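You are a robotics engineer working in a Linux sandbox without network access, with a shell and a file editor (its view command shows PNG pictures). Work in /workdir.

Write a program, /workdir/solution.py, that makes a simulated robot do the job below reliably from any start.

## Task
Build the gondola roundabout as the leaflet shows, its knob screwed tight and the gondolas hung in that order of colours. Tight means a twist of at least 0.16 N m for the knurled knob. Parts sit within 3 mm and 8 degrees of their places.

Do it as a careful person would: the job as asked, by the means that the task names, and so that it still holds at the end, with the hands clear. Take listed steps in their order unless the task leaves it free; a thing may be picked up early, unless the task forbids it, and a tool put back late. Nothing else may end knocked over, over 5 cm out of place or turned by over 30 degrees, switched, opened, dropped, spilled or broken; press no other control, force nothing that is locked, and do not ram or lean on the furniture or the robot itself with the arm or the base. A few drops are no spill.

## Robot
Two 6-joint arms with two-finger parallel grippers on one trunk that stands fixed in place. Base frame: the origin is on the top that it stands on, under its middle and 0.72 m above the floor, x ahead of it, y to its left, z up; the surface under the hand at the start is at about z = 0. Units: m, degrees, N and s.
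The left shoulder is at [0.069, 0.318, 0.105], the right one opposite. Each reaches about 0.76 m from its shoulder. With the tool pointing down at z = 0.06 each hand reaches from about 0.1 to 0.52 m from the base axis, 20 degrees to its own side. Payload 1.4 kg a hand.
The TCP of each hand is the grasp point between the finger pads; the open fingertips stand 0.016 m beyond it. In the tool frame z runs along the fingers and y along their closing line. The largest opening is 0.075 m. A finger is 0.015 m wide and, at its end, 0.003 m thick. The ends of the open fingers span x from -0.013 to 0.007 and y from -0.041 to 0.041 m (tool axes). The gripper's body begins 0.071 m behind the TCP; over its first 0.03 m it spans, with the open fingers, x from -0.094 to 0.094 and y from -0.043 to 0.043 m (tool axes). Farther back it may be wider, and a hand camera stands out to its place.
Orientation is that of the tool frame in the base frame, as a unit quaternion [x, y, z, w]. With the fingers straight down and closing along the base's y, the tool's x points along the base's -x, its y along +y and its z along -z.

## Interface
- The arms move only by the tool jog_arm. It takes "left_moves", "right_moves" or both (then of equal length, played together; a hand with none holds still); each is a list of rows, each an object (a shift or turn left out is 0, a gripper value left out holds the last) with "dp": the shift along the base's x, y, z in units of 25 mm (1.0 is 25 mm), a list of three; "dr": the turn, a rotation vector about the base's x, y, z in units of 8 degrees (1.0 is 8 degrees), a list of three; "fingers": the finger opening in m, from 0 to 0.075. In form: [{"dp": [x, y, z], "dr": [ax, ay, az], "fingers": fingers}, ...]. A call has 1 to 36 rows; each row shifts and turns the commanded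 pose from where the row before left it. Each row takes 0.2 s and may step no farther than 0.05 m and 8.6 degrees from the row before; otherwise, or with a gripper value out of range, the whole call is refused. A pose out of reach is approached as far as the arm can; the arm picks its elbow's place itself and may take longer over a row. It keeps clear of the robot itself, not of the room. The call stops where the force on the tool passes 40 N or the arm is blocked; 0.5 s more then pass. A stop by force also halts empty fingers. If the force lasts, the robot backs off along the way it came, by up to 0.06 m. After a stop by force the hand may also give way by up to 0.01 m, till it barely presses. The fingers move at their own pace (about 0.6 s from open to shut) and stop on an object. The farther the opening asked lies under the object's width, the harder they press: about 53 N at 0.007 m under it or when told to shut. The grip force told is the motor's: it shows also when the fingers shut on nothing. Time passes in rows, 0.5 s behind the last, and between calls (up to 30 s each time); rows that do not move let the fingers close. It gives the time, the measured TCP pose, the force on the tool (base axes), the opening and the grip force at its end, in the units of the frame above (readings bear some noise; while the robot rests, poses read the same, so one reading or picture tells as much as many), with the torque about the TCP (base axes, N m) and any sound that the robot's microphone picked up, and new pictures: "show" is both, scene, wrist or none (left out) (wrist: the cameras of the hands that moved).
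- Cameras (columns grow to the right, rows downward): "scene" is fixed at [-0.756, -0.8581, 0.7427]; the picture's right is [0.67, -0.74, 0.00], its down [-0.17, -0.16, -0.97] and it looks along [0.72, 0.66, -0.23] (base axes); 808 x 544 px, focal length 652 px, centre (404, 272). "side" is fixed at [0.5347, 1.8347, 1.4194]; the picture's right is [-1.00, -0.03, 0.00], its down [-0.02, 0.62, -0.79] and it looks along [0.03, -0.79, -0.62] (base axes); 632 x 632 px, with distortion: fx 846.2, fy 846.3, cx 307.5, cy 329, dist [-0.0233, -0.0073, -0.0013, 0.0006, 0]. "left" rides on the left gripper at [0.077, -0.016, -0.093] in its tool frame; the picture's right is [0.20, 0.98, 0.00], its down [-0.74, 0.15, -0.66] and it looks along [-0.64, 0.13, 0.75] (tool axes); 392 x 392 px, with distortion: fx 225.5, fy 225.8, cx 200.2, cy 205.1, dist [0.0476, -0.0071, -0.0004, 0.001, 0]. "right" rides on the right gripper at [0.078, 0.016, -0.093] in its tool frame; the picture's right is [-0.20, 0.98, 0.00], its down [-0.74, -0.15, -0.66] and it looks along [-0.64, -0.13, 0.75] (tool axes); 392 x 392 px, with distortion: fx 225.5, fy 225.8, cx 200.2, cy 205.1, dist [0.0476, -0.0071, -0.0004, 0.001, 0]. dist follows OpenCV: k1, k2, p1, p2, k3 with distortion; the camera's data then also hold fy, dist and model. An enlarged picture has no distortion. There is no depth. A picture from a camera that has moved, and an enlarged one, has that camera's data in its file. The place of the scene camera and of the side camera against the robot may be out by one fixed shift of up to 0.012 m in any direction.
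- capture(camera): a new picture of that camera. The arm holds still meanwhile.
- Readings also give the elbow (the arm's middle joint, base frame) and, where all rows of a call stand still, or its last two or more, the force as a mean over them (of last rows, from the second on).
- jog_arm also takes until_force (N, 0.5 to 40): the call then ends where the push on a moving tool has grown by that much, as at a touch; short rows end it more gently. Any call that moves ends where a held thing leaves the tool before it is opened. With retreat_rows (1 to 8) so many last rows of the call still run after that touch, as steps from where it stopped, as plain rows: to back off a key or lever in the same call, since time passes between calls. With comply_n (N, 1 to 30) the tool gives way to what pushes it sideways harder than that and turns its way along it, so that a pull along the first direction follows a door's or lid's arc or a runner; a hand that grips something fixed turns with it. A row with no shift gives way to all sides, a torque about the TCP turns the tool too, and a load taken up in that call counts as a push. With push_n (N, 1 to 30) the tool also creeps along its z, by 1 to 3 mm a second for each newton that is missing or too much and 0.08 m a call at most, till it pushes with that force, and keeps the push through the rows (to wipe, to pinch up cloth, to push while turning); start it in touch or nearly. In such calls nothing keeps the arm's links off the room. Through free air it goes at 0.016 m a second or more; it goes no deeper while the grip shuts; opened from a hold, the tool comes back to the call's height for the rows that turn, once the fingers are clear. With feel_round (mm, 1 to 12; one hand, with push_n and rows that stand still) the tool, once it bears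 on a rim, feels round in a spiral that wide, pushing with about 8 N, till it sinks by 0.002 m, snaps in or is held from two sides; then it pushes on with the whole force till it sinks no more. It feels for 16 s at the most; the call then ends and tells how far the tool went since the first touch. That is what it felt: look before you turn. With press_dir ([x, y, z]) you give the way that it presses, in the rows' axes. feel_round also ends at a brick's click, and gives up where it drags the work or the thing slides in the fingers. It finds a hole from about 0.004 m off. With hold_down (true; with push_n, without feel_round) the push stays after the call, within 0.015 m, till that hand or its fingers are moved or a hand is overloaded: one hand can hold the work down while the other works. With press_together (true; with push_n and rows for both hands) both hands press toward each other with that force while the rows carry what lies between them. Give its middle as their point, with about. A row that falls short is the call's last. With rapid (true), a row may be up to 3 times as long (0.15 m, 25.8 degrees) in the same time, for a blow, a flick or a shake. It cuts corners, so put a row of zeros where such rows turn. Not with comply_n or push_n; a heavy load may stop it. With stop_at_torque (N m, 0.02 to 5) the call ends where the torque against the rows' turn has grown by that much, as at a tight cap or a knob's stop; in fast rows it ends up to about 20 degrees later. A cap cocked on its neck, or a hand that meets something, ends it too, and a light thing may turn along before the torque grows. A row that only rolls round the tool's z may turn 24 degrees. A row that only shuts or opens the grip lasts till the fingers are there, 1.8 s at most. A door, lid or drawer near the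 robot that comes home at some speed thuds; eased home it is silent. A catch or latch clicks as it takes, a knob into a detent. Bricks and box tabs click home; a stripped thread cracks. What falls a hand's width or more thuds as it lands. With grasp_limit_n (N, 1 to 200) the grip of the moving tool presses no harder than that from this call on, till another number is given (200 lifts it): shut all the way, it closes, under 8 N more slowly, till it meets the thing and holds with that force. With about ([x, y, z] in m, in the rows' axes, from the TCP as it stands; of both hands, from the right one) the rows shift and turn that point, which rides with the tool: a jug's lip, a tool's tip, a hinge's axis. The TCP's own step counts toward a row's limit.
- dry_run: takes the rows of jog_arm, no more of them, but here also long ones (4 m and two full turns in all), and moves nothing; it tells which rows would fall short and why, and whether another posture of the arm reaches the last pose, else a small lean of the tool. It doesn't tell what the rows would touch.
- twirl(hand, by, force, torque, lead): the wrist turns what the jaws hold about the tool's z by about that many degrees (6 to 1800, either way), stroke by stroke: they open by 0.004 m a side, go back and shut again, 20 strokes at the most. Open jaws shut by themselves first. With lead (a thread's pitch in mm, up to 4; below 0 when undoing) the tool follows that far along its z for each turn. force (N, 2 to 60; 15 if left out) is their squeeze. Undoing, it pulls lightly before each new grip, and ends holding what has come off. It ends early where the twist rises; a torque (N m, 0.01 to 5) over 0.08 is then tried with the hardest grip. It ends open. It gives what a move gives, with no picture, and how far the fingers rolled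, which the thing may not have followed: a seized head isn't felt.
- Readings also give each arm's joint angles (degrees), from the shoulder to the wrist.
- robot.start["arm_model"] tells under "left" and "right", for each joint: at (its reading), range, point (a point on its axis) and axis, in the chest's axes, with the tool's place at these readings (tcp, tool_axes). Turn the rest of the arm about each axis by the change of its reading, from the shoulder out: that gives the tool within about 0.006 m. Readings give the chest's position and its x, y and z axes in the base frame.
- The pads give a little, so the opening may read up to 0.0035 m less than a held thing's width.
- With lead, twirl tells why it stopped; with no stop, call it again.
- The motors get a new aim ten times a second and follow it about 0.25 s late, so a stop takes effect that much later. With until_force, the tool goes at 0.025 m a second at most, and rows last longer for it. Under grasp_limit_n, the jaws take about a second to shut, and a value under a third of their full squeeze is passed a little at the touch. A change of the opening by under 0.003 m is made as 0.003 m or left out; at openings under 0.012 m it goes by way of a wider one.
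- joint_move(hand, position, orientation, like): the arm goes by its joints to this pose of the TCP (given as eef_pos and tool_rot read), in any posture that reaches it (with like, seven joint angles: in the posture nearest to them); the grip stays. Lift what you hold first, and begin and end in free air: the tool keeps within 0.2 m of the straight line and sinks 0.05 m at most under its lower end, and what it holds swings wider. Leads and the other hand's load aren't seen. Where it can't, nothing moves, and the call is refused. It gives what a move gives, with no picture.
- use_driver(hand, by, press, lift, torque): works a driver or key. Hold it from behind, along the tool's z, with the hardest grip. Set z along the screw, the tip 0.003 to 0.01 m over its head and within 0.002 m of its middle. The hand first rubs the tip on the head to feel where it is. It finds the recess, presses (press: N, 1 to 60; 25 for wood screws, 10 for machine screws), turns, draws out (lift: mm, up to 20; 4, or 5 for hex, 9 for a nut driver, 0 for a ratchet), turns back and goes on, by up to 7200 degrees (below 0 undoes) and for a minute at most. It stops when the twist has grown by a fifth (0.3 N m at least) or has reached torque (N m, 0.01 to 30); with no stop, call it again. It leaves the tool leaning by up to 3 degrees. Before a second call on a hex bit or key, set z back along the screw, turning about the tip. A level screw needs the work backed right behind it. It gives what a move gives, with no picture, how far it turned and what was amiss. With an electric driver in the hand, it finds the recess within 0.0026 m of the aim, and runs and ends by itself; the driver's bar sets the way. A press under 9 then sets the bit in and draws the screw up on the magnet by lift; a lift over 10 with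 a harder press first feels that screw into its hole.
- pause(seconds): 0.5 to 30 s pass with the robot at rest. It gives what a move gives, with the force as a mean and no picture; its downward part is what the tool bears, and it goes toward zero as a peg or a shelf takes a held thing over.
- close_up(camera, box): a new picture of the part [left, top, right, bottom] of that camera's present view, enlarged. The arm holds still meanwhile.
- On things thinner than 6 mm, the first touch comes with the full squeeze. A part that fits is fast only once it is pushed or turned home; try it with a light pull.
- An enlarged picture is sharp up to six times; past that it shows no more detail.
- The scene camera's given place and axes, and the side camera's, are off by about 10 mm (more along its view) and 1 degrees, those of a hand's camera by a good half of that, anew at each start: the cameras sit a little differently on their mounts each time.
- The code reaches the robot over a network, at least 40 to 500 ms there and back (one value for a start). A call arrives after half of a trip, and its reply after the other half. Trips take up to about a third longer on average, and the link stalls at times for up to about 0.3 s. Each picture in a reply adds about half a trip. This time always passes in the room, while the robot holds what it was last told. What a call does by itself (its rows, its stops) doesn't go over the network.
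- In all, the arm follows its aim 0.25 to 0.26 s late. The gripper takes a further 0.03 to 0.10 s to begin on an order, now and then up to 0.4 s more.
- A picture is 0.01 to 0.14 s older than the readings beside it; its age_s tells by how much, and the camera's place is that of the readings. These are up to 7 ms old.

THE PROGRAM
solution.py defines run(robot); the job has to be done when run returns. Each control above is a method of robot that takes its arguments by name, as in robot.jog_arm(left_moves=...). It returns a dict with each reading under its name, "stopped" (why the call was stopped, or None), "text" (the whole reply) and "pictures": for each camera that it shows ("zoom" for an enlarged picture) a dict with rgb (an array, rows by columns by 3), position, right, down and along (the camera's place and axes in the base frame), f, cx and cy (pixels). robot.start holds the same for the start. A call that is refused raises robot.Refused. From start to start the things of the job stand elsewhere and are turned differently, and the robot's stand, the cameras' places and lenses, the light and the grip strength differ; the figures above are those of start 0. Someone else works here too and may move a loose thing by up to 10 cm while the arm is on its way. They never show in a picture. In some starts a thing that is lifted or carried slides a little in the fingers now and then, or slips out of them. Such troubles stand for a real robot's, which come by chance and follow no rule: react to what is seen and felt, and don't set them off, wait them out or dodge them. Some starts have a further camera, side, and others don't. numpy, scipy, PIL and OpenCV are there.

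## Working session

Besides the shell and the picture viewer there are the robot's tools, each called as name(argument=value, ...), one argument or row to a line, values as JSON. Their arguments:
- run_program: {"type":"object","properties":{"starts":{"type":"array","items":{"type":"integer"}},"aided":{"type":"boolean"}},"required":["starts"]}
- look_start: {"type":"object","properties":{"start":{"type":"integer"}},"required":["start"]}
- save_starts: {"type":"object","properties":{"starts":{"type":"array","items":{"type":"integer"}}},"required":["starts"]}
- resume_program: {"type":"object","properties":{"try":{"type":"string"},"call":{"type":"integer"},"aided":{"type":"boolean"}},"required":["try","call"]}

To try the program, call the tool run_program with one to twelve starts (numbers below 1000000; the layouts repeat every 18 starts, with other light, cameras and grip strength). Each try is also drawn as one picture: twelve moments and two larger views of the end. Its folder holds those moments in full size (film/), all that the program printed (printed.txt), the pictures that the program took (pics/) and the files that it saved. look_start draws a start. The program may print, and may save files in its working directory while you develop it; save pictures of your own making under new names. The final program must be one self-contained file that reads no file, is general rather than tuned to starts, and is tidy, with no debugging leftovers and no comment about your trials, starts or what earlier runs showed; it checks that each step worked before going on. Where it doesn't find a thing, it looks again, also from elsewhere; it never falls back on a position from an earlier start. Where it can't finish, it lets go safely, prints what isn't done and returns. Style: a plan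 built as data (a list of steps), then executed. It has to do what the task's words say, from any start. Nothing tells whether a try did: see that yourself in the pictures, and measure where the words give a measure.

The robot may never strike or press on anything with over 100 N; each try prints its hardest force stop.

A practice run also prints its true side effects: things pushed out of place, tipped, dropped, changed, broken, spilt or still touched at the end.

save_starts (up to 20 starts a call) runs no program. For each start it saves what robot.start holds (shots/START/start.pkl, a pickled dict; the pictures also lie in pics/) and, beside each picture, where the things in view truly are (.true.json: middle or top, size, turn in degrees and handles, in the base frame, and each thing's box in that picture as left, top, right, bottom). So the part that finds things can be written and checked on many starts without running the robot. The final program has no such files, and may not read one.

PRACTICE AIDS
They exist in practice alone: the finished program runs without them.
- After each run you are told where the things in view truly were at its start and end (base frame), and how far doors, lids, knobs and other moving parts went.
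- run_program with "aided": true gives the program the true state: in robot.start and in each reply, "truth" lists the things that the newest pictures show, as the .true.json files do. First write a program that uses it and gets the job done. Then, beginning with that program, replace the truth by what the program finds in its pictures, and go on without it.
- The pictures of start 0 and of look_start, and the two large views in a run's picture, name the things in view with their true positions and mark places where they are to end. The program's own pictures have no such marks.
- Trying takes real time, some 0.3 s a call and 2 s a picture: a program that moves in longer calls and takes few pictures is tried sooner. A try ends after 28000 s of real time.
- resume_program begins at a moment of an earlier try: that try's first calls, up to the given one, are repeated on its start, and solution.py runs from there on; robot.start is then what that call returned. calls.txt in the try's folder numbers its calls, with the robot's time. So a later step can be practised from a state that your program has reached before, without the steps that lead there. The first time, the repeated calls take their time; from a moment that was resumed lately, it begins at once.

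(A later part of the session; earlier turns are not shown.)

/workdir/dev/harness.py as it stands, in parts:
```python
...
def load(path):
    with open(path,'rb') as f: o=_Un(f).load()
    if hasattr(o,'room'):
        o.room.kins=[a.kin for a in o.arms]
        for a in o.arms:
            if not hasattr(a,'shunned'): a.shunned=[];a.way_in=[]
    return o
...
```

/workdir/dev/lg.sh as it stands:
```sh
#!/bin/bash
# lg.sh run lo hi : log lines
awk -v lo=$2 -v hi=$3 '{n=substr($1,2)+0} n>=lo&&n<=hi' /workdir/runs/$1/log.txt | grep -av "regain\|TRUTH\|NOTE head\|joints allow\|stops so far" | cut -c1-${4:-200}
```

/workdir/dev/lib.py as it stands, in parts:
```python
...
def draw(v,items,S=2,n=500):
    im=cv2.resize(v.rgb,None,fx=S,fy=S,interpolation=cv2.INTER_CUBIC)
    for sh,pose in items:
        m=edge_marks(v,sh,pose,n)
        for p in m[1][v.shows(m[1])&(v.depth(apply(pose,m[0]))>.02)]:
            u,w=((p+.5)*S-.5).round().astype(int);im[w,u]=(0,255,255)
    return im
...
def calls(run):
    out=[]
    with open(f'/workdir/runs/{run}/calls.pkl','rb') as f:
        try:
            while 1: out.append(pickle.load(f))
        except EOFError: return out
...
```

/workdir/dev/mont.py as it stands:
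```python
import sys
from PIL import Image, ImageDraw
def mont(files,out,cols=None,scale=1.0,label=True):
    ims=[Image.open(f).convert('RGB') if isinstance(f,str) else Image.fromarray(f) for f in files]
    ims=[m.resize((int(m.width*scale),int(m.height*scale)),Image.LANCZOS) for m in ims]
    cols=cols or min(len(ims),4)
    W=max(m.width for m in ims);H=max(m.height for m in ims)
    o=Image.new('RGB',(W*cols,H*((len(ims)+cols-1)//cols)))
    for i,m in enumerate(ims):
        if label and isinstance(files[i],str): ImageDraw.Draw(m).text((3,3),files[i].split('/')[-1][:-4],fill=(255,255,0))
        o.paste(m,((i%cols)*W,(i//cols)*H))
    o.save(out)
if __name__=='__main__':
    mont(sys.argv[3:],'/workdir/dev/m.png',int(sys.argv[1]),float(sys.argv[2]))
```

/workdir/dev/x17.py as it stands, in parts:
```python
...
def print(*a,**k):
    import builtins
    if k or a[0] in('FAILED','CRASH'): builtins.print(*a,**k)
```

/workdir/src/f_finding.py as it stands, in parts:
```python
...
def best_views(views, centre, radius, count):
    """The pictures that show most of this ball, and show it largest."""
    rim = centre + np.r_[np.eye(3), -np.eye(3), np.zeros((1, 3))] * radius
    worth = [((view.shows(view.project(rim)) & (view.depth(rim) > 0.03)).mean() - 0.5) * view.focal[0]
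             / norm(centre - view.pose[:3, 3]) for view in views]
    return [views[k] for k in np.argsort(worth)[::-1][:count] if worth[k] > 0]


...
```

```bash
cd /workdir && cat src/h_arm.py
```

```text
# ---------------------------------------------------------------- moving an arm

LEVERS = np.array([6.5, 6.5, 6, 4, 3, 2.5]) * MM   # about how far a degree of each joint moves the hand
BERTH = 16 * MM                                    # kept round the arm in free air
SLACK = 3.0
# A joint stands still while its command lies within a band round it, which widens with its load.
BAND = np.array([0.3, 0.25, 0.25, 0.6, 0.65, 0.68])
BAND_PER_LOAD = np.array([0.105, 0.105, 0.105, 0.55, 0.55, 0.55])
BAND_MIDDLE = np.array([0, -0.05, -0.12, 0, 0, 0])
# A command of one row moves it by a share of what exceeds a threshold, which also grows with its load.
PULSE = np.array([0.6, 0.8, 0.75, 0.6, 0.9, 0.9])
PULSE_PER_LOAD = np.array([0, 0.14, 0.14, 0.9, 0.9, 0.9])
PULSE_SHARE = np.array([0.9, 0.9, 0.9, 0.5, 0.36, 0.45])


def travel(one, other):
    return norm((one - other) * LEVERS)


def batches(items, size):
    return [items[first:first + size] for first in range(0, len(items), size)]


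def eased(count):
    return (1 - np.cos(np.linspace(0, math.pi, count + 1)[1:])) / 2


class RouteSearch:
    """Grows trees of free straight joint moves from both ends of a way, until they meet."""

    def __init__(self, arm, goal, berth):
        self.arm, self.ends, self.berth = arm, np.array([arm.q, goal]), berth
        self.end_gaps = arm.clearance(self.ends) - 1.5 * MM
        self.slack = min(SLACK, arm.kin.slack(self.ends).min() - 0.5)

    def march(self, start, target):
        """The target if the move there is free, else the posture up to which it is."""
        q = np.linspace(start, target, int(travel(start, target) / (0.6 * self.berth)) + 3)
        needed = np.minimum((self.end_gaps + 0.15 * travel(q[:, None], self.ends)).min(1), self.berth)
        free = (self.arm.clearance(q) >= needed) & (self.arm.kin.slack(q) >= self.slack)
        return target if free.all() else q[max(free.argmin() - 2, 0)]

    def grow(self, tree, target):
        """Lengthens the nearest branch, a list of postures, toward the target."""
        branch = min(tree, key=lambda postures: travel(postures[-1], target))
        tree.append(branch + [self.march(branch[-1], target)])
        return tree[-1]

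    def connect(self, tries):
        arm, (start, goal), trees = self.arm, self.ends, [[[end]] for end in self.ends]
        target = goal
        for number in range(tries):
            one = self.grow(trees[number % 2], target)
            other = self.grow(trees[1 - number % 2], one[-1])
            if other[-1] is one[-1]:
                return (one + other[-2::-1])[::1 - 2 * (number % 2)]
            target = start + np.clip(arm.random.uniform(-0.3, 1.3), 0, 1) * (goal - start)
            upward = (arm.home - target) * (0, 1, 1, 0.5, 0.5, 0.3)
            target += arm.random.uniform(0.2, 1) * (upward + arm.random.normal(0, min(10 + number / 2, 35), 6))
            target[4] = np.clip(target[4], -70, 70)
        return None

    def straighten(self, route):
        """Cuts the corners of a route as far as that is free."""
        for _ in range(2):
            rest = [q for a, b in zip(route, route[1:]) for q in np.linspace(a, b, int(travel(a, b) / 0.1) + 2)[1:]]
            route = route[:1]
            while rest:
                reached = next((k for k in range(len(rest) - 1, 0, -1) if self.march(route[0], rest[k]) is rest[k]), 0)
                route, rest = [rest[reached]] + route, rest[reached + 1:]
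        return route


class Arm:
    """Moves one arm without touching anything, and takes pictures with its camera."""

    def __init__(self, robot, room, side):
        self.robot, self.room, self.side = robot, room, side
        self.kin = Kinematics(side, robot.start)
        self.lens = View(robot.start["pictures"][side], self.kin)
        self.other = self.load = self.load_in_tool = None
        self.way_in = []     # poses by which the tool came in between things
        self.shunned = []    # postures in which something went wrong
        self.random = np.random.default_rng(0)
        self.home = np.array([25.0 * self.kin.sign, -20, 72, 78, 0, 0])
        self.read(robot.start)
        self.aim, self.adrift = self.q, True
        self.lead, self.stickiness = np.zeros(6), np.zeros((6, 2))
        self.lookouts = self.random.uniform((-125, -60, 35, -50, -62, -110), (125, 75, 160, 83, 62, 110), (70000, 6))
        self.place_lookouts()
        room.kins.append(self.kin)

    def place_lookouts(self):
        """Keeps those of the sampled postures that bring the camera over the table."""
        cameras = np.concatenate([self.kin.camera(some) for some in np.array_split(self.lookouts, 20)])
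        keep = (cameras[:, 2, 3] > 0.07) & (cameras[:, 2, 3] < 0.55) & (cameras[:, 2, 2] < 0.5) & (cameras[:, 0, 3] > -0.1)
        keep &= self.kin.slack(self.lookouts) > SLACK
        self.lookouts, self.cameras = self.lookouts[keep], cameras[keep].astype(np.float32)

    def read(self, reply):
        self.reply = reply
        told, solved = self.kin.joints_of(reply[f"{self.side}_joint angles"]), self.kin.flange_joints(self.kin.flange_read(reply))
        self.q = (told + solved) / 2 if norm(told - solved) < 2 else told
        self.opening, self.torque = max(reply[f"{self.side}_opening"], 0.0), reply[f"{self.side}_torque"]

    @property
    def tool(self):
        return self.kin.tool(self.q)

    # -------- keeping clear

    def hand(self):
        """The hand as it is, with its load: balls in the tool frame."""
        load = placed(self.load_in_tool, self.load.kind.balls) if self.load else np.zeros((0, 4))
        return np.r_[hand_balls(self.kin, self.opening), load]

    def body(self, q, hand=None):
        return np.concatenate([link_balls(self.kin, q), placed(self.kin.tool(q), self.hand() if hand is None else hand)], -2)

    def clearance(self, q, hand=None, ignore=(), alone=False):
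        """The least gap at each of these postures; alone takes the other arm to be at home."""
        hand = self.hand() if hand is None else hand
        body = self.body(q, hand)[..., 3:, :]
        may_graze = GRAZE * (body[..., 3] < 4 * MM)
        return np.min([gaps_to(self.room.obstacles(ignore) + [self.room.unseen], body).min(-1),
                       (gaps_to(self.room.floor(), body) + may_graze).min(-1), guard_gap(self.kin, q, hand) + 2 * MM,
                       gap_between(body, self.other.body(self.other.home if alone else self.other.q)) - 25 * MM], 0)

    def aversion(self, q):
        """The square of the number of shunned postures that these postures are like."""
        return sum((np.exp(-(travel(q, shunned) / 0.1) ** 2) for shunned in self.shunned), np.zeros(q.shape[:-1])) ** 2

    def route(self, goal):
        """Postures that lead to the goal by straight joint moves; None if there is no way."""
        for berth, tries in ((1.6 * BERTH, 30), (BERTH, 120), (0.6 * BERTH, 200)):
            search = RouteSearch(self, goal, berth)
            route = search.connect(tries)
            if route:
                return search.straighten(route)[1:]
        return None

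    # -------- moving

    def play(self, aims, fingers=None, **options):
        """Commands these postures, one to a row. Tells whether all rows were played."""
        rows = []
        _G["aims"] = np.array([self.aim, *aims])  # dev
        for aim in aims:
            by, rotvec = difference(self.kin.flange(self.aim), self.kin.flange(aim))
            count = int(max(norm(by) / 0.049, norm(rotvec) / 8.5)) + 1
            row = {"dp": (by / 0.025 / count).tolist(), "dr": (rotvec / 8 / count).tolist()}
            rows += [row if fingers is None else {**row, "fingers": float(fingers)}] * count
            self.aim = aim
        for batch in batches(rows, 36):
            self.read(self.robot.jog_arm(**{f"{self.side}_moves": batch}, **options))
            if self.load and (self.opening < 3 * MM or "left the tool" in str(self.reply["stopped"])):
                debug("lost", self.reply["stopped"], self.opening, self.tool[:3, 3])  # dev
                lost, self.load = self.load, None
                self.regain_aim()
                raise Trouble(f"the {lost.name} slipped out of the {self.side} hand")
            hindrance = self.reply["stopped"] or next((key for key in self.reply if "out of reach" in key), None)
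            if hindrance:
                debug("hindered", self.reply["stopped"], self.reply.get(hindrance), travel(self.q, self.aim))  # dev
                stopped = self.reply["stopped"] or travel(self.q, self.aim) > 0.02
                self.regain_aim()
                if stopped and "stop_at_torque" not in options:
                    raise Trouble(f"the {self.side} arm was stopped: {hindrance}")
                return False
        return True

    def relax(self):
        """Commands the joints to where they are, so that the hand stops pressing."""
        self.lead = np.zeros(6)
        self.play([self.q + BAND_MIDDLE] * 2)

    def glide(self, path, rest=2, friction=1.0, **options):
        """Follows these postures, each joint led by as much as its friction takes."""
        path = np.array(path)
        ahead = np.diff(np.r_[[self.q], path], axis=0)
        way = np.tanh(ahead / np.maximum(np.abs(ahead).max(1, keepdims=True), 1e-6) * np.abs(ahead).sum(0).max() / 0.12)
        leads = friction * way * (BAND + BAND_PER_LOAD * np.abs(self.kin.weight_torques(path))) / 2
        aims, self.lead = path + BAND_MIDDLE + leads, leads[-1]
        if np.abs(path[:, 0] - self.q[0]).max() < 0.06:
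            aims[:, 0], self.lead[0] = self.aim[0], 0.0    # the yaw joint has backlash, so it is left alone
        return self.play(list(aims) + [aims[-1]] * rest, **options)

    def swing(self, goal, rest=0):
        """A straight move of the joints."""
        count = int(max(travel(self.q, goal) / (0.022 if self.load else 0.032), norm(goal - self.q) / 6.5)) + 2
        self.glide(self.q + np.outer(eased(count), goal - self.q), rest)

    def line(self, goal, speed=0.06, rest=2, partly=False):
        """A straight move of the tool to this pose; partly, it may end where the arm's reach does."""
        start = self.tool
        by, rotvec = difference(start, goal)
        count = int(max(norm(by), norm(rotvec) * 2 * MM) / (0.2 * speed)) + 2
        path = self.kin.joints(np.array([moved(start, by * share, rotvec * share) for share in eased(count)]))
        able = np.cumprod(self.kin.slack(path) >= min(0.8, self.kin.slack(self.q) - 0.1), dtype=bool)
        if not (able.all() or partly):
            raise Trouble(f"the {self.side} arm cannot reach there")
        if able.any():
            self.glide(path[able], rest, friction=1.5)

    def back_out(self):
        """Withdraws the tool from between things, the way it came."""
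        while self.way_in:
            pose = self.way_in.pop()
            self.line(pose, 0.025 if self.way_in else 0.045, rest=0, partly=True)

    def nudge(self, step):
        """Moves the joints by fractions of a degree, with a brief pulse, and learns how hard they stick."""
        start, way = self.q, np.sign(step) * (np.abs(step) * LEVERS > 0.12 * MM)
        which = np.arange(6), (way > 0).astype(int)
        rest = np.r_[self.aim[0] - self.lead[0], (start + BAND_MIDDLE)[1:]]
        threshold = PULSE + PULSE_PER_LOAD * np.abs(self.kin.weight_torques(start)) + self.stickiness[which]
        self.lead = np.zeros(6)
        self.play([rest + way * (threshold + np.minimum(np.abs(step) / PULSE_SHARE, np.abs(step) + 1))] + [rest + step] * 2)
        short = way * (step - (self.q - start))
        self.stickiness[which] = np.clip(self.stickiness[which] + np.clip(0.5 * short / PULSE_SHARE, -0.15, 0.15), -0.4, 0.6)

    def settle(self, goal, point=PINCH, gauge=np.eye(3) / MM):
        """Nudges a point of the tool to where the goal pose has it. gauge turns a miss into shares of what is allowed."""
        weights = block_diag(gauge, 0.4 * MM * np.linalg.norm(gauge, 2) * np.eye(3))
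        reluctance = np.diag([3.0, 6.0, 0.1, 0.1, 0.1]) * (MM * np.linalg.norm(gauge, 2)) ** 2
        for _ in range(6):
            miss = weights @ np.concatenate(difference(self.tool @ shift(point), goal @ shift(point)))
            if norm(miss[:3]) < 1 or self.adrift or guard_gap(self.kin, self.q, self.hand()) < 0.012:
                return
            slopes = weights @ self.kin.slopes(self.q, apply(self.kin.flange(self.q), point))[:, 1:]
            self.nudge(np.r_[0, np.linalg.solve(slopes.T @ slopes + reluctance, slopes.T @ miss)])

    def follow(self, route):
        self.regain_aim()
        for via in route:
            self.swing(via, rest=2 * (via is route[-1]))

    def regain_aim(self):
        """The commanded pose drifts, and is unknown after a stop; an absolute move makes it known again."""
        flange = self.kin.flange(self.q)
        self.aim, self.lead, self.adrift = self.q, np.zeros(6), False
        try:
            self.read(self.robot.joint_move(hand=self.side, position=flange[:3, 3].tolist(),
                                            orientation=Rotation.from_matrix(flange[:3, :3]).as_quat().tolist(),
                                            like=list(self.reply[f"{self.side}_joint angles"])))
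        except self.robot.Refused:
            self.adrift = True
        debug("regain", self.side, self.adrift, self.q - self.aim)  # dev

    def go(self, goal):
        """Moves through free air to this posture, and sends the other arm home if it is in the way."""
        crowded = self.clearance(goal) < min(BERTH, self.clearance(goal, alone=True))
        route = None if crowded else self.route(goal)
        if route is None:
            self.other.follow(self.other.route(self.other.home) or [self.other.q])
            route = self.route(goal)
        if route is None:
            self.shunned.append(goal)
            raise Trouble(f"the {self.side} arm finds no free way")
        self.follow(route)

    def set_fingers(self, opening, **options):
        self.play([self.aim], opening, **options)

    # -------- looking

    def sights(self, targets, radius):
        """Yields for each target the rays to it from all lookouts, and which of them have a ball there in the picture."""
        self.lens.opening = self.opening
        self.lens.place()
        self.lens.hide_own_gripper(3 * MM)
        window = cv2.distanceTransform(np.pad(self.lens.clear, 1), cv2.DIST_L2, 3)
        for target in targets:
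            rays = np.float32(target) - self.cameras[:, :3, 3]
            local = np.einsum("ni,nij->nj", rays, self.cameras[:, :3, :3])
            room = sample(window, self.lens.project(apply(self.lens.pose, local)).clip(-9, 999) + 1)
            yield rays, (local[:, 2] > 0.08) & (room * local[:, 2] > 6 * local[:, 2] + radius * self.lens.focal[0])

    def vantages(self, costs, target, ignore, avoid):
        """Yields the lookouts that are free, with nothing between camera and target, cheapest first."""
        for batch in batches(np.argsort(costs)[:np.isfinite(costs).sum()], 100):
            q = self.lookouts[batch]
            good = self.clearance(q) > 1.3 * BERTH
            if target is not None:
                sight = sight_lines(self.cameras[batch, :3, 3], target)
                good &= ((gaps_to(self.room.obstacles(ignore), sight).min(1) > 0)
                         & (gap_between(sight, link_balls(self.kin, q)) > 0) & (gap_between(sight[:, :-3], avoid[0]) > 0))
            yield from (posture for posture in q[good] if gap_between(self.body(posture), avoid).min() > 0.05)

    def go_to_lookout(self, costs, target=None, ignore=(), avoid=None):
        """Moves to the lookout that costs least; False if none will do. avoid holds postures of the other arm."""
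        avoid = self.other.body(np.array([self.other.q]) if avoid is None else avoid)
        costs = costs + 0.2 * travel(self.lookouts, self.q) + self.aversion(self.lookouts)
        for posture in itertools.islice(self.vantages(costs, target, ignore, avoid), 4):
            route = self.route(posture)
            if route:
                self.follow(route)
                return True
        return False

    def face(self, targets, radius, dislike, **options):
        """Moves to a lookout that shows balls at all targets and has a free sight of the first. dislike rates the rays to it."""
        rays, seen = zip(*self.sights(targets, radius))
        return self.go_to_lookout(np.where(np.all(seen, 0), dislike(rays[0]), np.inf), targets[0], **options)

    def look(self, target=None, radius=0.0):
        """A picture from the hand's camera: the whole, or enlarged round a ball."""
        if target is None:
            picture = self.robot.capture(camera=self.side)["pictures"][self.side]
        else:
            self.lens.pose = self.kin.camera(self.q)
            size = self.lens.size.min()
            half = int(np.clip(radius * self.lens.scale(target), size / 12 + 1, size / 2))
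            low = (self.lens.project(target) - half).clip(0, size - 2 * half).round().astype(int)
            picture = self.robot.close_up(camera=self.side, box=[*low.tolist(), *(low + 2 * half).tolist()])["pictures"]["zoom"]
        view = View(picture, self.kin, self.opening)
        view.hide_own_gripper(1.2 * MM)
        other = self.other
        view.hide([apply(other.tool, block) for block in gripper_blocks(other.opening)],
                  2 * MM * view.focal[0] / norm(other.tool[:3, 3] - view.pose[:3, 3]))
        view.hide_balls(np.r_[link_balls(self.kin, self.q)[:len(UPPER_ARM_BALLS)],
                              other.body(other.q, hand_balls(other.kin, 0)[:-2 * len(FINGER_BALLS)])])
        return view
```

```bash
cd /workdir/dev && cat > t71.py <<'E'
# t71.py run lo hi side : readings
from lib import *
run,lo,hi,side=sys.argv[1],int(sys.argv[2]),int(sys.argv[3]),sys.argv[4]
for n,fn,k,r,aims in calls(run):
    if lo<=n<=hi and side+'_eef_pos' in r and (side+'_moves' in k or k.get('hand')==side):
        rows=k.get(side+'_moves',[])
        print(n,fn[:5],len(rows),rows and rows[-1].get('fingers'),np.round(r[side+'_eef_pos'],4),r[side+'_contact_force'],r[side+'_torque'],r[side+'_opening'],r[side+'_gripper_force'])
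E
python t71.py 042_start107 355 366 left; dev=1; ./lg.sh 042_start107 364 420 170 | grep -a "roof\|down\|gripped" | head; python t71.py 042_start134 170 200 left;  ./lg.sh 042_start134 150 215 150
```

```text
355 jog_a 9 None [0.26  0.447 0.131] [-0.6, 0.1, -0.6] [-0.02, -0.02, 0.0] 0.0347 0.1
356 jog_a 15 None [0.26  0.627 0.079] [-0.4, -1.7, -0.7] [0.0, 0.0, -0.01] 0.0347 0.1
358 jog_a 9 None [0.258 0.632 0.041] [-0.1, 1.1, 0.9] [-0.02, 0.0, -0.02] 0.0347 0.1
359 jog_a 3 None [0.258 0.629 0.039] [-0.3, -0.7, -0.3] [0.0, -0.03, 0.02] 0.0347 0.1
360 jog_a 3 None [0.258 0.633 0.041] [0.4, -0.6, -0.1] [0.02, -0.01, -0.01] 0.0347 0.0
361 jog_a 3 None [0.258 0.63  0.039] [-0.1, 0.4, 0.1] [-0.01, 0.0, 0.0] 0.0347 0.1
362 jog_a 1 0.0 [0.259 0.632 0.041] [0.6, -1.0, 0.0] [-0.01, 0.04, 0.01] 0.0294 0.1
363 joint 0 [] [0.259 0.632 0.042] [0.0, -0.1, -0.4] [0.02, 0.01, 0.01] 0.0294 0.1
364 jog_a 6 None [0.259 0.626 0.076] [0.4, 0.3, -1.4] [0.05, -0.04, 0.05] 0.0294 0.2
365 joint 0 [] [0.258 0.625 0.076] [-0.8, 0.1, 0.0] [0.02, -0.01, 0.0] 0.0294 0.0
366 jog_a 19 None [0.28  0.402 0.361] [-1.3, 1.1, -0.7] [0.04, -0.02, -0.02] 0.0294 0.1
171 jog_a 4 None [0.281 0.111 0.101] [0.7, -1.5, 0.2] [0.01, -0.01, -0.02] 0.0251 52.0
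172 jog_a 3 None [0.281 0.111 0.101] [0.3, 0.7, 0.0] [0.0, -0.01, -0.01] 0.0251 52.5
173 jog_a 3 None [0.281 0.111 0.102] [0.1, 0.5, 0.4] [0.0, 0.0, -0.02] 0.0251 52.5
176 jog_a 7 None [0.282 0.11  0.096] [0.9, 0.4, 4.9] [0.07, 0.0, 0.0] 0.0251 51.9
179 jog_a 7 None [0.282 0.11  0.096] [-0.4, 0.6, 9.5] [-0.01, 0.04, 0.0] 0.0251 52.1
182 jog_a 5 None [0.283 0.11  0.105] [0.3, 0.1, -0.2] [0.0, 0.0, -0.03] 0.0251 52.3
183 jog_a 3 None [0.282 0.112 0.115] [0.3, 0.3, -1.5] [-0.02, -0.05, 0.01] 0.0251 52.7
189 jog_a 6 None [0.285 0.113 0.102] [0.9, -0.7, 0.4] [-0.02, 0.02, -0.01] 0.0251 52.2
190 jog_a 3 None [0.283 0.113 0.101] [-0.7, 0.7, -1.2] [-0.03, -0.02, 0.01] 0.0251 52.0
191 jog_a 3 None [0.283 0.113 0.101] [0.1, 0.0, -0.4] [-0.02, 0.01, 0.03] 0.0251 52.4
194 jog_a 3 None [0.281 0.112 0.101] [0.4, 0.4, 0.1] [0.01, 0.01, -0.02] 0.0251 51.6
195 jog_a 3 None [0.281 0.113 0.101] [0.3, 0.7, -0.1] [-0.02, 0.0, -0.02] 0.0251 52.3
198 jog_a 7 None [0.282 0.112 0.092] [0.7, 1.2, 0.5] [0.03, 0.03, -0.01] 0.0251 52.4
[153 t342 c30] measure [(0.49, 0.17, 0.74), (0.83, 0.7, 0.77)] [-1.53, -0.65, 0.36] mm [-1.6, 1.55, -0.42] deg [[1.6, 1.3, -0.4], [-0.3, 0.8, -0.2]] [
[153 t342 c30]   miss [-0.154 -0.425 17.01 ] 2.493
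[161 t350 c30] measure [(0.8, 0.81, 0.67)] [-0.33, 0.18, -0.14] mm [0.26, -0.02, 0.49] deg [[-0.1, -0.1, 0.0], [-0.1, -0.0, -0.2]] [-0.  0.  0.]
[161 t350 c30]   miss [-0.557  0.407  0.012] 0.506
[164 t353 c30] measure [(0.72, 0.69, 0.76)] [0.19, 0.3, 0.17] mm [0.08, -0.05, -0.28] deg [[0.0, 0.0, 0.0], [0.0, 0.2, 0.1]] [-0.  0.  0.]
[164 t353 c30] entered [-1.619  1.336  0.084] [-0.19, -0.1, 6.8] [0.05, 0.06, 0.04]
[167 t355 c30] measure [(0.68, 0.66, 0.77)] [0.02, -0.9, -1.06] mm [-0.14, -0.09, -0.12] deg [[0.1, 0.1, -0.0], [0.9, -0.5, 1.1]] [-0.  0.  0.]
[167 t355 c30] entered [-1.481  0.258 -1.3  ] [-0.11, 0.23, 8.51] [0.07, 0.08, 0.01]
[170 t358 c31] measure [(0.83, 0.83, 0.71)] [-0.42, 0.97, 0.16] mm [0.13, 0.22, 0.44] deg [[0.0, 0.0, -0.0], [-1.2, 0.4, -1.4]] [-0. -0.  0.]
[170 t358 c31]   miss [-3.82   2.784  1.76 ] 1.232
[175 t362 c31] measure [(0.81, 0.79, 0.67)] [-0.09, -0.11, 0.48] mm [0.13, -0.05, -0.07] deg [[-0.0, -0.0, -0.0], [0.3, -0.3, 0.3]] [-0. -0. -0.]
[175 t362 c31]   miss [ 0.181 -0.278  0.483] 0.423
[178 t364 c31] measure [(0.72, 0.74, 0.73)] [0.52, -0.17, 0.7] mm [-0.03, -0.15, -0.02] deg [[-0.0, -0.0, 0.0], [0.1, 0.1, 0.1]] [-0. -0.  0.]
[178 t364 c31] entered [ 2.563 -1.676  0.276] [-0.15, -0.22, 4.76] [0.07, 0.0, 0.0]
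[181 t366 c31] measure [(0.71, 0.73, 0.74)] [0.12, 0.49, 0.08] mm [0.09, 0.03, 0.16] deg [[-0.0, -0.0, 0.0], [0.1, 0.2, 0.1]] [-0. -0. -0.]
[181 t366 c31] entered [ 2.663 -1.752  0.265] [-0.24, 0.43, 9.29] [-0.01, 0.04, 0.0]
[182 t368 c31] RETRY the blue flag does not go in
[188 t374 c31] measure [(0.86, 0.79, 0.58), (0.87, 0.81, 0.58)] [-2.96, -0.18, -0.89] mm [-0.21, -0.01, -0.43] deg [[-0.5, -0.3, 0.7], [-1.0, -0.1, -1
[188 t374 c31]   miss [-2.473 -3.01  14.053] 2.126
[193 t379 c31] measure [(0.83, 0.83, 0.57)] [2.39, 0.92, 0.73] mm [0.09, -0.05, 0.47] deg [[0.0, 0.0, -0.1], [0.5, 1.0, 0.9]] [0. 0. 0.]
[193 t379 c31]   miss [2.02  1.013 0.594] 0.556
[197 t382 c32] measure [(0.83, 0.8, 0.59)] [0.24, 0.03, -0.18] mm [0.01, -0.04, 0.1] deg [[0.0, 0.0, -0.0], [-0.0, 0.1, 0.0]] [0. 0. 0.]
[197 t382 c32]   miss [0.032 0.303 0.279] 0.923
[200 t384 c32] measure [(0.7, 0.64, 0.67)] [0.03, 0.2, 0.2] mm [0.17, -0.07, -0.1] deg [[0.0, -0.0, 0.0], [0.2, 0.1, 0.3]] [ 0.  0. -0.]
[200 t384 c32] entered [ 0.55  -0.057 -3.921] [0.04, 0.1, 0.63] [0.03, 0.03, -0.01]
[201 t386 c32] low [0.04, 0.91, 0.83] mm [0.05, 0.18, 0.25] deg [0.93, -0.43, 2.65] [0.06, 0.0, -0.01]
[211 t399 c32] inspect blue flag 0.668 0.931 2.081 [-0. -0.  0.] [np.float64(-0.35), np.float64(-0.48)]
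[211 t399 c32]   off [-0.44   0.     0.292] [-0.088  0.007 -0.719]
[211 t399 c32] ===== Plug(name='red flag', socket='near left') 0
[211 t399 c32] carry red flag left grip 0 tilt 18 cost 1.223 0.724 (array([0.283, 0.274, 0.018]), array([ 0.005, -0.   ,  1.   ]))
```

```bash
cd /workdir/dev && ./lg.sh 042_start134 862 1000 150 | grep -av "measure\|miss" | head -50; ./lg.sh 042_start126 1251 1400 150 | grep -a "stock\|found\|doubt\|exam" | head -12; sed -n '/^class Fit/,/^def fit_together/p' ../src/e_fitting.py | head -70
```

```text
[862 t1529 c58] stroke True 167.516 [0.53, 0.03, 1.04] [-0.24, -0.05, 0.04]
[863 t1531 c58] stroke True 167.516 [-0.75, 0.68, 0.12] [-0.15, 0.06, 0.06]
[864 t1533 c58] stroke True 167.516 [-0.8, 0.29, 0.28] [-0.1, 0.08, 0.17]
[868 t1540 c58] sight knob 0.622 0.639 0.963 1.265 [1.49, -1.01, -0.54] mm [2.47, -2.85, -0.01] deg
[872 t1546 c58] stroke False 166.973 [-0.2, -1.8, 1.3] [0.33, 0.01, 0.2]
[873 t1548 c58] wring [-0.59, -2.15, 2.15] [0.01, 0.13, 0.65] 0.06 31.4
[882 t1566 c59] inspect knob 0.569 0.842 0.831 [-0. -0.  0.] [np.float64(-0.55), np.float64(-0.62)]
[882 t1566 c59]   off [ 1.095  0.617 -0.87 ] [0.267 0.36  0.002]
[882 t1566 c59] ===== Recheck(step=Plug(name='blue flag', socket='near right')) 0
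[888 t1576 c59] inspect blue flag 0.66 0.934 2.081 [0. 0. 0.] [np.float64(-0.38), np.float64(-0.48)]
[888 t1576 c59]   off [2.956 3.008 0.054] [-7.254  6.808 -1.468]
[894 t1587 c59] inspect blue flag 0.701 0.936 2.073 [-0. -0.  0.] [np.float64(-0.35), np.float64(-0.48)]
[894 t1587 c59]   off [2.763 2.974 0.172] [-6.78   6.236 -0.371]
[900 t1595 c60] inspect blue flag 0.7 0.904 2.104 [0. 0. 0.] [np.float64(-0.49), np.float64(-0.45)]
[900 t1595 c60]   off [2.862 3.024 0.141] [-7.011  6.61  -0.865]
[900 t1595 c61] carry blue flag right grip 0 tilt 60 cost 11.032 2.655 (array([0.283, 0.118, 0.018]), array([ 0.005, -0.   ,  1.   ]))
[905 t1604 c61] sight blue flag 0.822 0.827 0.993 0.94 [0.75, -0.81, -0.74] mm [0.25, 0.05, -0.43] deg
[906 t1606 c61] down [0.47, 2.2, 2.93] mm [0.34, -0.38, 0.21] deg 0.02
[912 t1613 c61] gripped 0.008 0.009 52.6 [0.19, -0.28, -1.19] mm [-0.72, 0.09, 0.12] deg
[942 t1645 c63] entered [ 1.295  1.43  -1.59 ] [0.25, 0.21, 0.65] [0.02, 0.03, 0.0]
[945 t1648 c63] entered [ 3.312  4.003 -1.658] [-0.34, -0.78, 2.1] [-0.03, 0.04, -0.01]
[956 t1656 c63] entered [ 0.551  0.49  -1.675] [-0.28, -0.12, 0.74] [0.0, 0.01, 0.0]
[959 t1659 c63] entered [ 0.411  0.75  -2.181] [-0.6, -2.47, 3.06] [-0.13, -0.02, -0.01]
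[960 t1661 c63] RETRY the blue flag does not go in
[988 t1687 c65] entered [ 2.051  1.233 -0.832] [0.25, 0.31, 0.54] [-0.02, 0.02, 0.0]
[991 t1689 c65] entered [ 4.72   4.57  -1.496] [0.0, -0.63, 2.22] [0.0, 0.03, 0.02]
[1251 t2589 c94] stock base 0.0 [0.0, 0.0, -0.0] mm [0.0, 0.0, 0.0] deg
[1251 t2589 c95] TROUBLE the base was not found
[1322 t2758 c100] stock base 0.64 [-1.58, -1.22, -0.02] mm [-0.01, 0.0, -0.28] deg
[1322 t2758 c100] stock purple gondola 0.042 [1.08, -3.54, 0.96] mm [0.02, 0.28, -2.66] deg
[1322 t2758 c100] stock orange gondola 0.716 [-0.12, 1.51, -1.76] mm [-0.12, 0.56, 0.0] deg
[1322 t2758 c100] stock green gondola 0.701 [-0.79, 0.87, 1.67] mm [0.3, 0.02, 0.0] deg
[1322 t2758 c101] found purple gondola (0.77, array([0.548, 0.54 , 0.017]), np.float64(92.0))
class Fit:
    pose: np.ndarray
    edges: float       # share of the visible outline that was found
    weakest: float     # the same in the picture that agrees least
    colour: float      # share of the visible surface that has its colour
    shown: float       # how many whole outlines the pictures show between them
    found: list

    @property
    def score(self):
        return self.edges * (0.25 + 0.75 * self.colour) * min(1.0, self.shown / 0.3)


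def spin_lock(shape, pose):
    """A stiffness that keeps a round shape from spinning about its own axis while it is fitted."""
    axis = np.r_[0, 0, 0, pose[:3, 2]]
    return np.outer(axis, axis) * (0.0 if shape.period else 1e4)


def fit(views, shape, pose, spread, others=(), prior=None, tolerance=1.2 * MM, count=300, rounds=5):
    """Refines a pose on the edges in these pictures.

    spread tells how far it may be from the prior: along x, y, z (m) and about them (degrees).
    """
    prior = pose if prior is None else prior
    stiffness, middle = 1 / np.array(spread, float) ** 2, shift(shape.middle)
    for width in np.geomspace(tolerance, 0.15 * MM, rounds):
        found = [find_edges(view, shape, pose, width, others, count) for view in views]
        for _ in range(2):
            matrix = np.diag(stiffness) + spin_lock(shape, pose)
            pull = stiffness * np.concatenate(difference(prior @ middle, pose @ middle))
            for edges in found:
                slopes, misses = edges.weigh(pose).equations(pose, apply(pose, shape.middle))
                matrix, pull = matrix + slopes.T @ slopes, pull + slopes.T @ misses
            step = -np.linalg.solve(matrix, pull)
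            pose = moved(pose @ middle, step[:3], step[3:]) @ inverse(middle)
    return rate(shape, pose, found, others, count)


def rate(shape, pose, found, others, count):
    hits = np.array([(e.weights * e.strength * (np.abs(e.misses(pose)) < 2)).sum() for e in found])
    marks = np.array([e.weights.sum() for e in found])
    likeness = []
    for view in (edges.view for edges in found):
        skin, colours = shape.skin(eye_in(pose, view), 40)
        seen = unhidden(view, apply(pose, skin), others)
        pixels = view.project(apply(pose, skin[seen])).round().astype(int)
        likeness += [NEUTRAL + colour_map(view, c)[v, u] / 100 for c, (u, v) in zip(colours[seen], pixels)]
    return Fit(pose, hits.sum() / max(marks.sum(), 1.0), np.min((hits + 5) / (marks + 10), initial=1.0),
               float(np.mean(likeness)) if likeness else 0.0, sum(len(e.points) for e in found) / count, found)


def fit_together(views, shapes, poses, spreads, others, tolerance):
```

```bash
cd /workdir/dev && cat > t72.py <<'E'
from lib import *
run='042_start126'
B=load(f'/workdir/runs/{run}/k1251_step.pkl');V=B.surveyor.views;room=B.room
th=room.base;sh=th.kind.shape
print(len(V),sh.reach,th.middle)
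bv=best_views(V,th.middle,.5*sh.reach,5);print(len(bv))
ims=[cv2.resize(draw(v,[(sh,th.pose)],1),(240,240)) for v in V]
while len(ims)%5: ims.append(ims[0]*0)
cv2.imwrite('m.png',np.vstack([np.hstack(ims[i:i+5]) for i in range(0,len(ims),5)])[...,::-1])
E
python t72.py
```

```text
16 0.16635432065323705 [0.31  0.347 0.099]
0
```

View /workdir/dev/m.png

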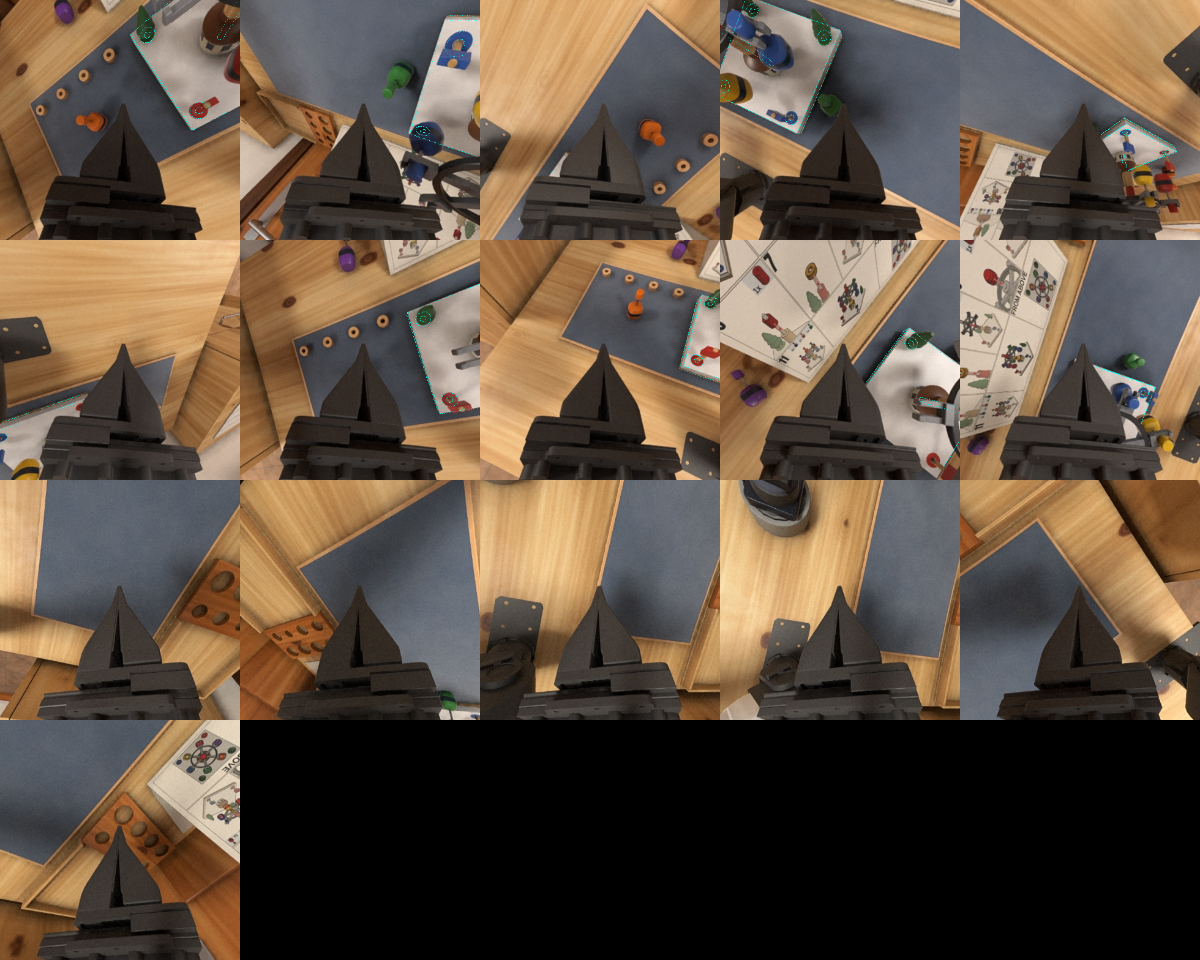

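```bash
cd /workdir && for d in runs/039_* runs/040_* runs/041_* runs/042_*; do echo -n "${d#runs/} "; grep -a " stroke \| wring " $d/log.txt | tail -9 | sed -E 's/.*(stroke (T|F)[a-z]+ ([0-9.]+)|wring).*\[[^]]*, ([-0-9.]+)\].*/\2:\4/' | tr '\n' ' '; grep -ac " stroke " $d/log.txt; done
```

```text
039_start36 :0.12 :0.12 :0.12 :0.12 F:0.04 :0.52 T:-0.06 F:-0.19 :0.53 103
039_start37 T:0.08 T:0.06 T:0.07 T:0.03 T:0.01 T:0.02 T:0.17 F:0.04 :0.51 89
039_start38 T:0.03 T:0.19 :0.22 :0.2 :0.24 :0.27 :0.3 F:0.04 :0.41 89
039_start41 T:0.05 T:0.08 T:0.08 T:0.03 T:0.04 T:0.1 F:-0.03 :0.3 :0.32 89
039_start42 T:0.07 T:0.27 :0.28 :0.26 :0.23 :0.21 :0.21 F:-0.06 :0.49 89
039_start43 T:0.06 T:0.06 T:0.07 T:0.05 T:0.06 T:0.04 F:0.09 :0.29 :0.35 88
039_start44 T:0.05 T:0.0 T:0.03 T:0.22 :0.17 :0.23 :0.24 :0.27 :0.32 87
039_start45 T:-0.01 T:0.21 :0.22 :0.23 :0.22 :0.25 :0.23 T:0.46 :0.51 89
039_start50 T:0.07 T:0.06 T:0.04 T:0.02 T:0.03 T:0.06 T:0.18 F:0.08 :0.7 88
039_start53 T:0.08 T:0.04 T:0.07 T:0.04 T:0.07 T:0.06 T:0.17 F:0.21 :0.69 88
040_start57 T:0.07 F:0.08 :0.24 :0.28 :0.28 :0.29 :0.25 F:0.07 :0.66 89
040_start58 T:0.03 T:0.03 T:0.08 T:0.03 T:0.05 T:0.05 T:0.15 F:0.09 :0.51 88
040_start59 T:0.07 T:0.04 T:0.03 T:0.0 T:0.23 :0.22 :0.3 :0.27 :0.33 87
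040_start60 T:0.07 T:0.08 T:0.03 T:0.05 T:-0.01 T:0.03 T:0.16 F:0.17 :0.34 90
040_start64 0
040_start66 T:0.04 T:0.07 T:0.05 T:0.06 T:0.04 T:0.09 T:0.08 T:0.31 :0.35 88
040_start67 T:0.1 T:0.04 T:0.07 T:0.09 T:0.05 T:0.05 T:0.14 F:0.16 :0.53 88
040_start69 T:0.13 T:0.27 :0.28 :0.27 :0.25 :0.21 :0.17 F:0.04 :0.45 90
040_start70 T:0.03 T:0.06 T:0.05 T:0.25 :0.27 :0.28 :0.3 :0.27 :0.34 88
040_start71 T:0.19 :0.2 :0.21 :0.2 :0.22 :0.27 F:0.05 :0.3 :0.33 88
041_start100 0
041_start101 0
041_start103 T:0.06 T:0.06 T:0.04 T:0.05 T:0.02 T:0.01 T:0.16 F:0.17 :0.64 89
041_start104 T:-0.01 T:0.01 T:0.04 T:0.06 T:0.04 T:0.04 T:0.28 :0.28 :0.32 88
041_start105 T:0.09 T:0.04 T:0.1 T:0.21 :0.3 :0.31 :0.3 :0.3 :0.35 88
041_start107 0
041_start108 T:0.06 T:0.05 T:0.09 T:0.21 :0.21 :0.23 :0.25 :0.29 :0.32 87
041_start110 T:0.08 F:0.07 :0.29 :0.29 :0.27 :0.27 :0.14 F:0.02 :0.49 89
041_start112 0
041_start115 0
042_start107 T:0.05 T:0.04 T:0.08 T:0.06 T:0.07 T:0.06 T:0.26 :0.26 :0.31 86
042_start115 T:0.05 T:0.07 T:0.07 T:0.06 T:0.07 T:0.07 F:0.07 :0.3 :0.31 88
042_start122 :0.15 T:0.31 :0.27 :0.23 :0.23 :0.19 :0.11 T:0.47 :0.36 92
042_start123 T:0.02 T:0.04 T:0.07 T:0.2 :0.27 :0.26 :0.27 :0.28 :0.36 93
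042_start126 T:0.07 T:0.18 :0.18 :0.12 :0.18 :0.22 :0.25 F:0.03 :0.54 87
042_start127 T:0.09 T:0.01 T:0.05 T:0.04 T:0.06 T:0.09 T:0.14 F:0.0 :0.53 88
042_start128 T:0.07 T:0.06 T:0.02 T:0.05 T:0.06 T:0.09 T:0.08 T:0.36 :0.39 89
042_start131 T:0.07 T:0.09 T:0.08 T:0.2 :0.26 :0.3 :0.29 :0.24 :0.45 88
042_start134 T:0.06 T:0.07 T:0.08 T:0.04 T:0.04 T:0.06 T:0.17 F:0.2 :0.65 89
042_start137 T:0.07 T:0.23 :0.22 :0.26 :0.31 :0.3 :0.28 F:0.08 :0.47 89
```

```bash
cd /workdir && for d in runs/039_* runs/040_* runs/042_*; do grep -a " stroke " $d/log.txt | awk '{h[NR]=$6} END{if(NR)printf "%.1f/%.1f/%.1f/%.1f  ", h[1],h[NR-8],h[NR-4],h[NR]}'; done; echo; dev/lg.sh 042_start134 1415 1450 130 | grep -a "miss\|entered\|RETRY\|carry"; dev/lg.sh 042_start134 991 1040 130 | grep -a "entered\|off\|low\|RETRY"
```

```text
174.5/168.1/167.8/167.5  175.6/169.1/168.8/168.4  175.5/168.8/168.6/168.3  174.8/168.5/168.3/167.9  174.8/168.5/167.5/167.1  176.4/170.0/169.8/169.3  175.2/169.0/168.7/168.4  175.4/168.3/168.0/167.6  175.1/168.7/167.8/167.7  175.2/168.9/168.6/168.3  174.7/167.8/166.6/166.5  175.1/169.1/168.6/168.3  175.1/168.9/168.7/168.2  175.1/168.6/168.1/167.4  174.8/168.7/168.2/168.0  175.4/169.0/168.8/168.7  175.4/169.2/168.6/168.3  174.4/168.2/167.9/167.7  175.1/169.0/168.8/167.9  174.5/168.3/167.0/167.7  176.3/170.4/169.7/168.8  175.4/168.8/168.5/167.7  175.4/169.3/169.0/168.7  174.6/168.4/168.1/167.5  175.8/169.2/169.3/168.1  175.3/168.9/168.6/168.2  175.0/168.6/168.1/167.9  175.5/168.6/167.5/167.0  175.2/168.7/168.4/167.9  
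[1425 t2352 c117]   miss [11.087  3.071  1.144] 0.955
[1434 t2363 c117]   miss [-0.756 -0.304 -1.308] 0.97
[1437 t2365 c118] entered [16.013  5.522 -5.395] [2.14, 0.42, 0.88] [-0.02, 0.03, -0.02]
[1440 t2368 c119] entered [16.828  5.406 -5.305] [2.59, 0.44, 0.53] [-0.01, 0.02, -0.02]
[1440 t2368 c119] RETRY the orange gondola does not go into its fork
[1446 t2375 c121]   miss [10.31  -1.85  -1.197] 0.8
[991 t1689 c65] entered [ 4.72   4.57  -1.496] [0.0, -0.63, 2.22] [0.0, 0.03, 0.02]
[1006 t1701 c66] entered [-1.332  0.014 -1.62 ] [0.44, -0.01, 0.49] [-0.01, 0.03, 0.0]
[1009 t1703 c66] entered [-1.102  0.329 -2.555] [0.04, -1.96, 3.44] [-0.12, 0.02, -0.01]
[1010 t1705 c66] low [-1.75, 0.57, 9.21] mm [0.78, 0.42, 0.15] deg [-0.32, -2.61, 3.8] [-0.12, 0.08, -0.02]
[1021 t1722 c67]   off [ 0.452  0.487 -0.409] [-1.012  0.725 10.231]
[1027 t1732 c67]   off [0.318 0.278 0.524] [ 0.296  0.129 12.382]
[1033 t1740 c67]   off [0.404 0.647 0.605] [-0.952  0.851  9.582]
```

```bash
cd /workdir && dev/lg.sh 042_start134 1033 1110 130 | grep -a "entered\|off\|low\|RETRY\|carry\|====" ; for d in runs/039_* runs/040_* runs/042_*; do awk '/=====/{s=$0; sub(/.*===== /,"",s)} /carry/{ if (s ~ /Recheck/) print FILENAME, $5,$6,$7,$8,$9,$10,$11,$12,$13,$14}' $d/log.txt; done; cd dev; cat t24.py | head -20; ls ../runs/042_start134 | grep "k1009\|k0959"
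```

```text
[1033 t1740 c67]   off [0.404 0.647 0.605] [-0.952  0.851  9.582]
[1033 t1740 c68] carry blue flag left grip 0 tilt -6 cost 3.1 1.554 (array([0.283, 0.118, 0.018]), array([ 0.005, -0.   ,  1.   ])
[1074 t1797 c70] entered [-0.574 -0.626 -3.551] [-0.09, -0.02, 0.47] [0.03, 0.0, -0.03]
[1075 t1799 c70] low [-0.82, -0.84, 1.05] mm [0.02, 0.02, -0.3] deg [0.07, -0.38, 2.54] [-0.03, 0.0, -0.01]
[1087 t1821 c72]   off [-0.522 -0.457  0.834] [-0.167  0.468  1.473]
[1087 t1821 c72] ===== Recheck(step=Plug(name='red flag', socket='near left')) 0
[1094 t1834 c73]   off [-0.432  0.29   1.007] [ 0.279 -0.038  2.433]
[1094 t1834 c73] ===== Recheck(step=Plug(name='fir 1', socket='far left')) 0
[1101 t1846 c73]   off [3.568 3.325 0.201] [-7.415  7.757 -0.232]
[1107 t1857 c74]   off [3.589 3.319 0.179] [-7.164  7.587 -0.225]
runs/039_start36/log.txt purple gondola left grip 0 tilt 30 cost 4.771 2.506
runs/039_start41/log.txt blue flag left grip 0 tilt -6 cost 2.723 1.342
runs/039_start41/log.txt blue flag left grip 0 tilt -6 cost 3.326 1.563
runs/039_start43/log.txt red flag left grip 0 tilt -12 cost 9.078 4.992
runs/039_start43/log.txt red flag left grip 0 tilt 54 cost 14.306 9.39
runs/039_start53/log.txt blue flag left grip 0 tilt -6 cost 6.333 4.019
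runs/039_start53/log.txt blue flag left grip 0 tilt 0 cost 3.15 1.695
runs/039_start53/log.txt yellow gondola left grip 0 tilt 30 cost 3.827 1.857
runs/039_start53/log.txt orange gondola left grip 0 tilt 30 cost 3.419 1.617
runs/040_start57/log.txt purple gondola left grip 0 tilt 36 cost 6.113 2.773
runs/042_start134/log.txt blue flag right grip 0 tilt 60 cost 11.032 2.655
runs/042_start134/log.txt blue flag left grip 0 tilt -6 cost 3.1 1.554
runs/042_start134/log.txt fir 1 left grip 0 tilt 0 cost 4.218 2.023
# t24.py pkl... : draw sight / measure pickles
from lib import *
ims=[]
for p in sys.argv[1:]:
    p=glob.glob('/workdir/runs/'+p+'*.pkl');p=[x for x in p if 'step' not in x][0];o=load(p);name=p.split('/')[-1][:-4].split('_',2)[2].replace('_',' ').rstrip(' 12');sh=KINDS[name].shape
    if 'sight' in p:
        v,pose,f=o;ims.append(draw(v,[(sh,f)],1))
    else:
        views,tool,lit,mark,(found,beside,vs)=o
        for v in vs: ims.append(draw(v,[(sh,found.pose),(mark.shape,beside.pose)],1,300))
S=int(os.environ.get('S',480));ims=[cv2.resize(i,(S,S),interpolation=cv2.INTER_AREA) for i in ims];W=int(os.environ.get('W',3))
while len(ims)%W and len(ims)>W: ims.append(ims[0]*0)
cv2.imwrite('m.png',np.vstack([np.hstack(ims[i:i+W]) for i in range(0,len(ims),W)])[...,::-1])
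k0959_measure_blue_flag.pkl
k1009_measure_blue_flag.pkl
```

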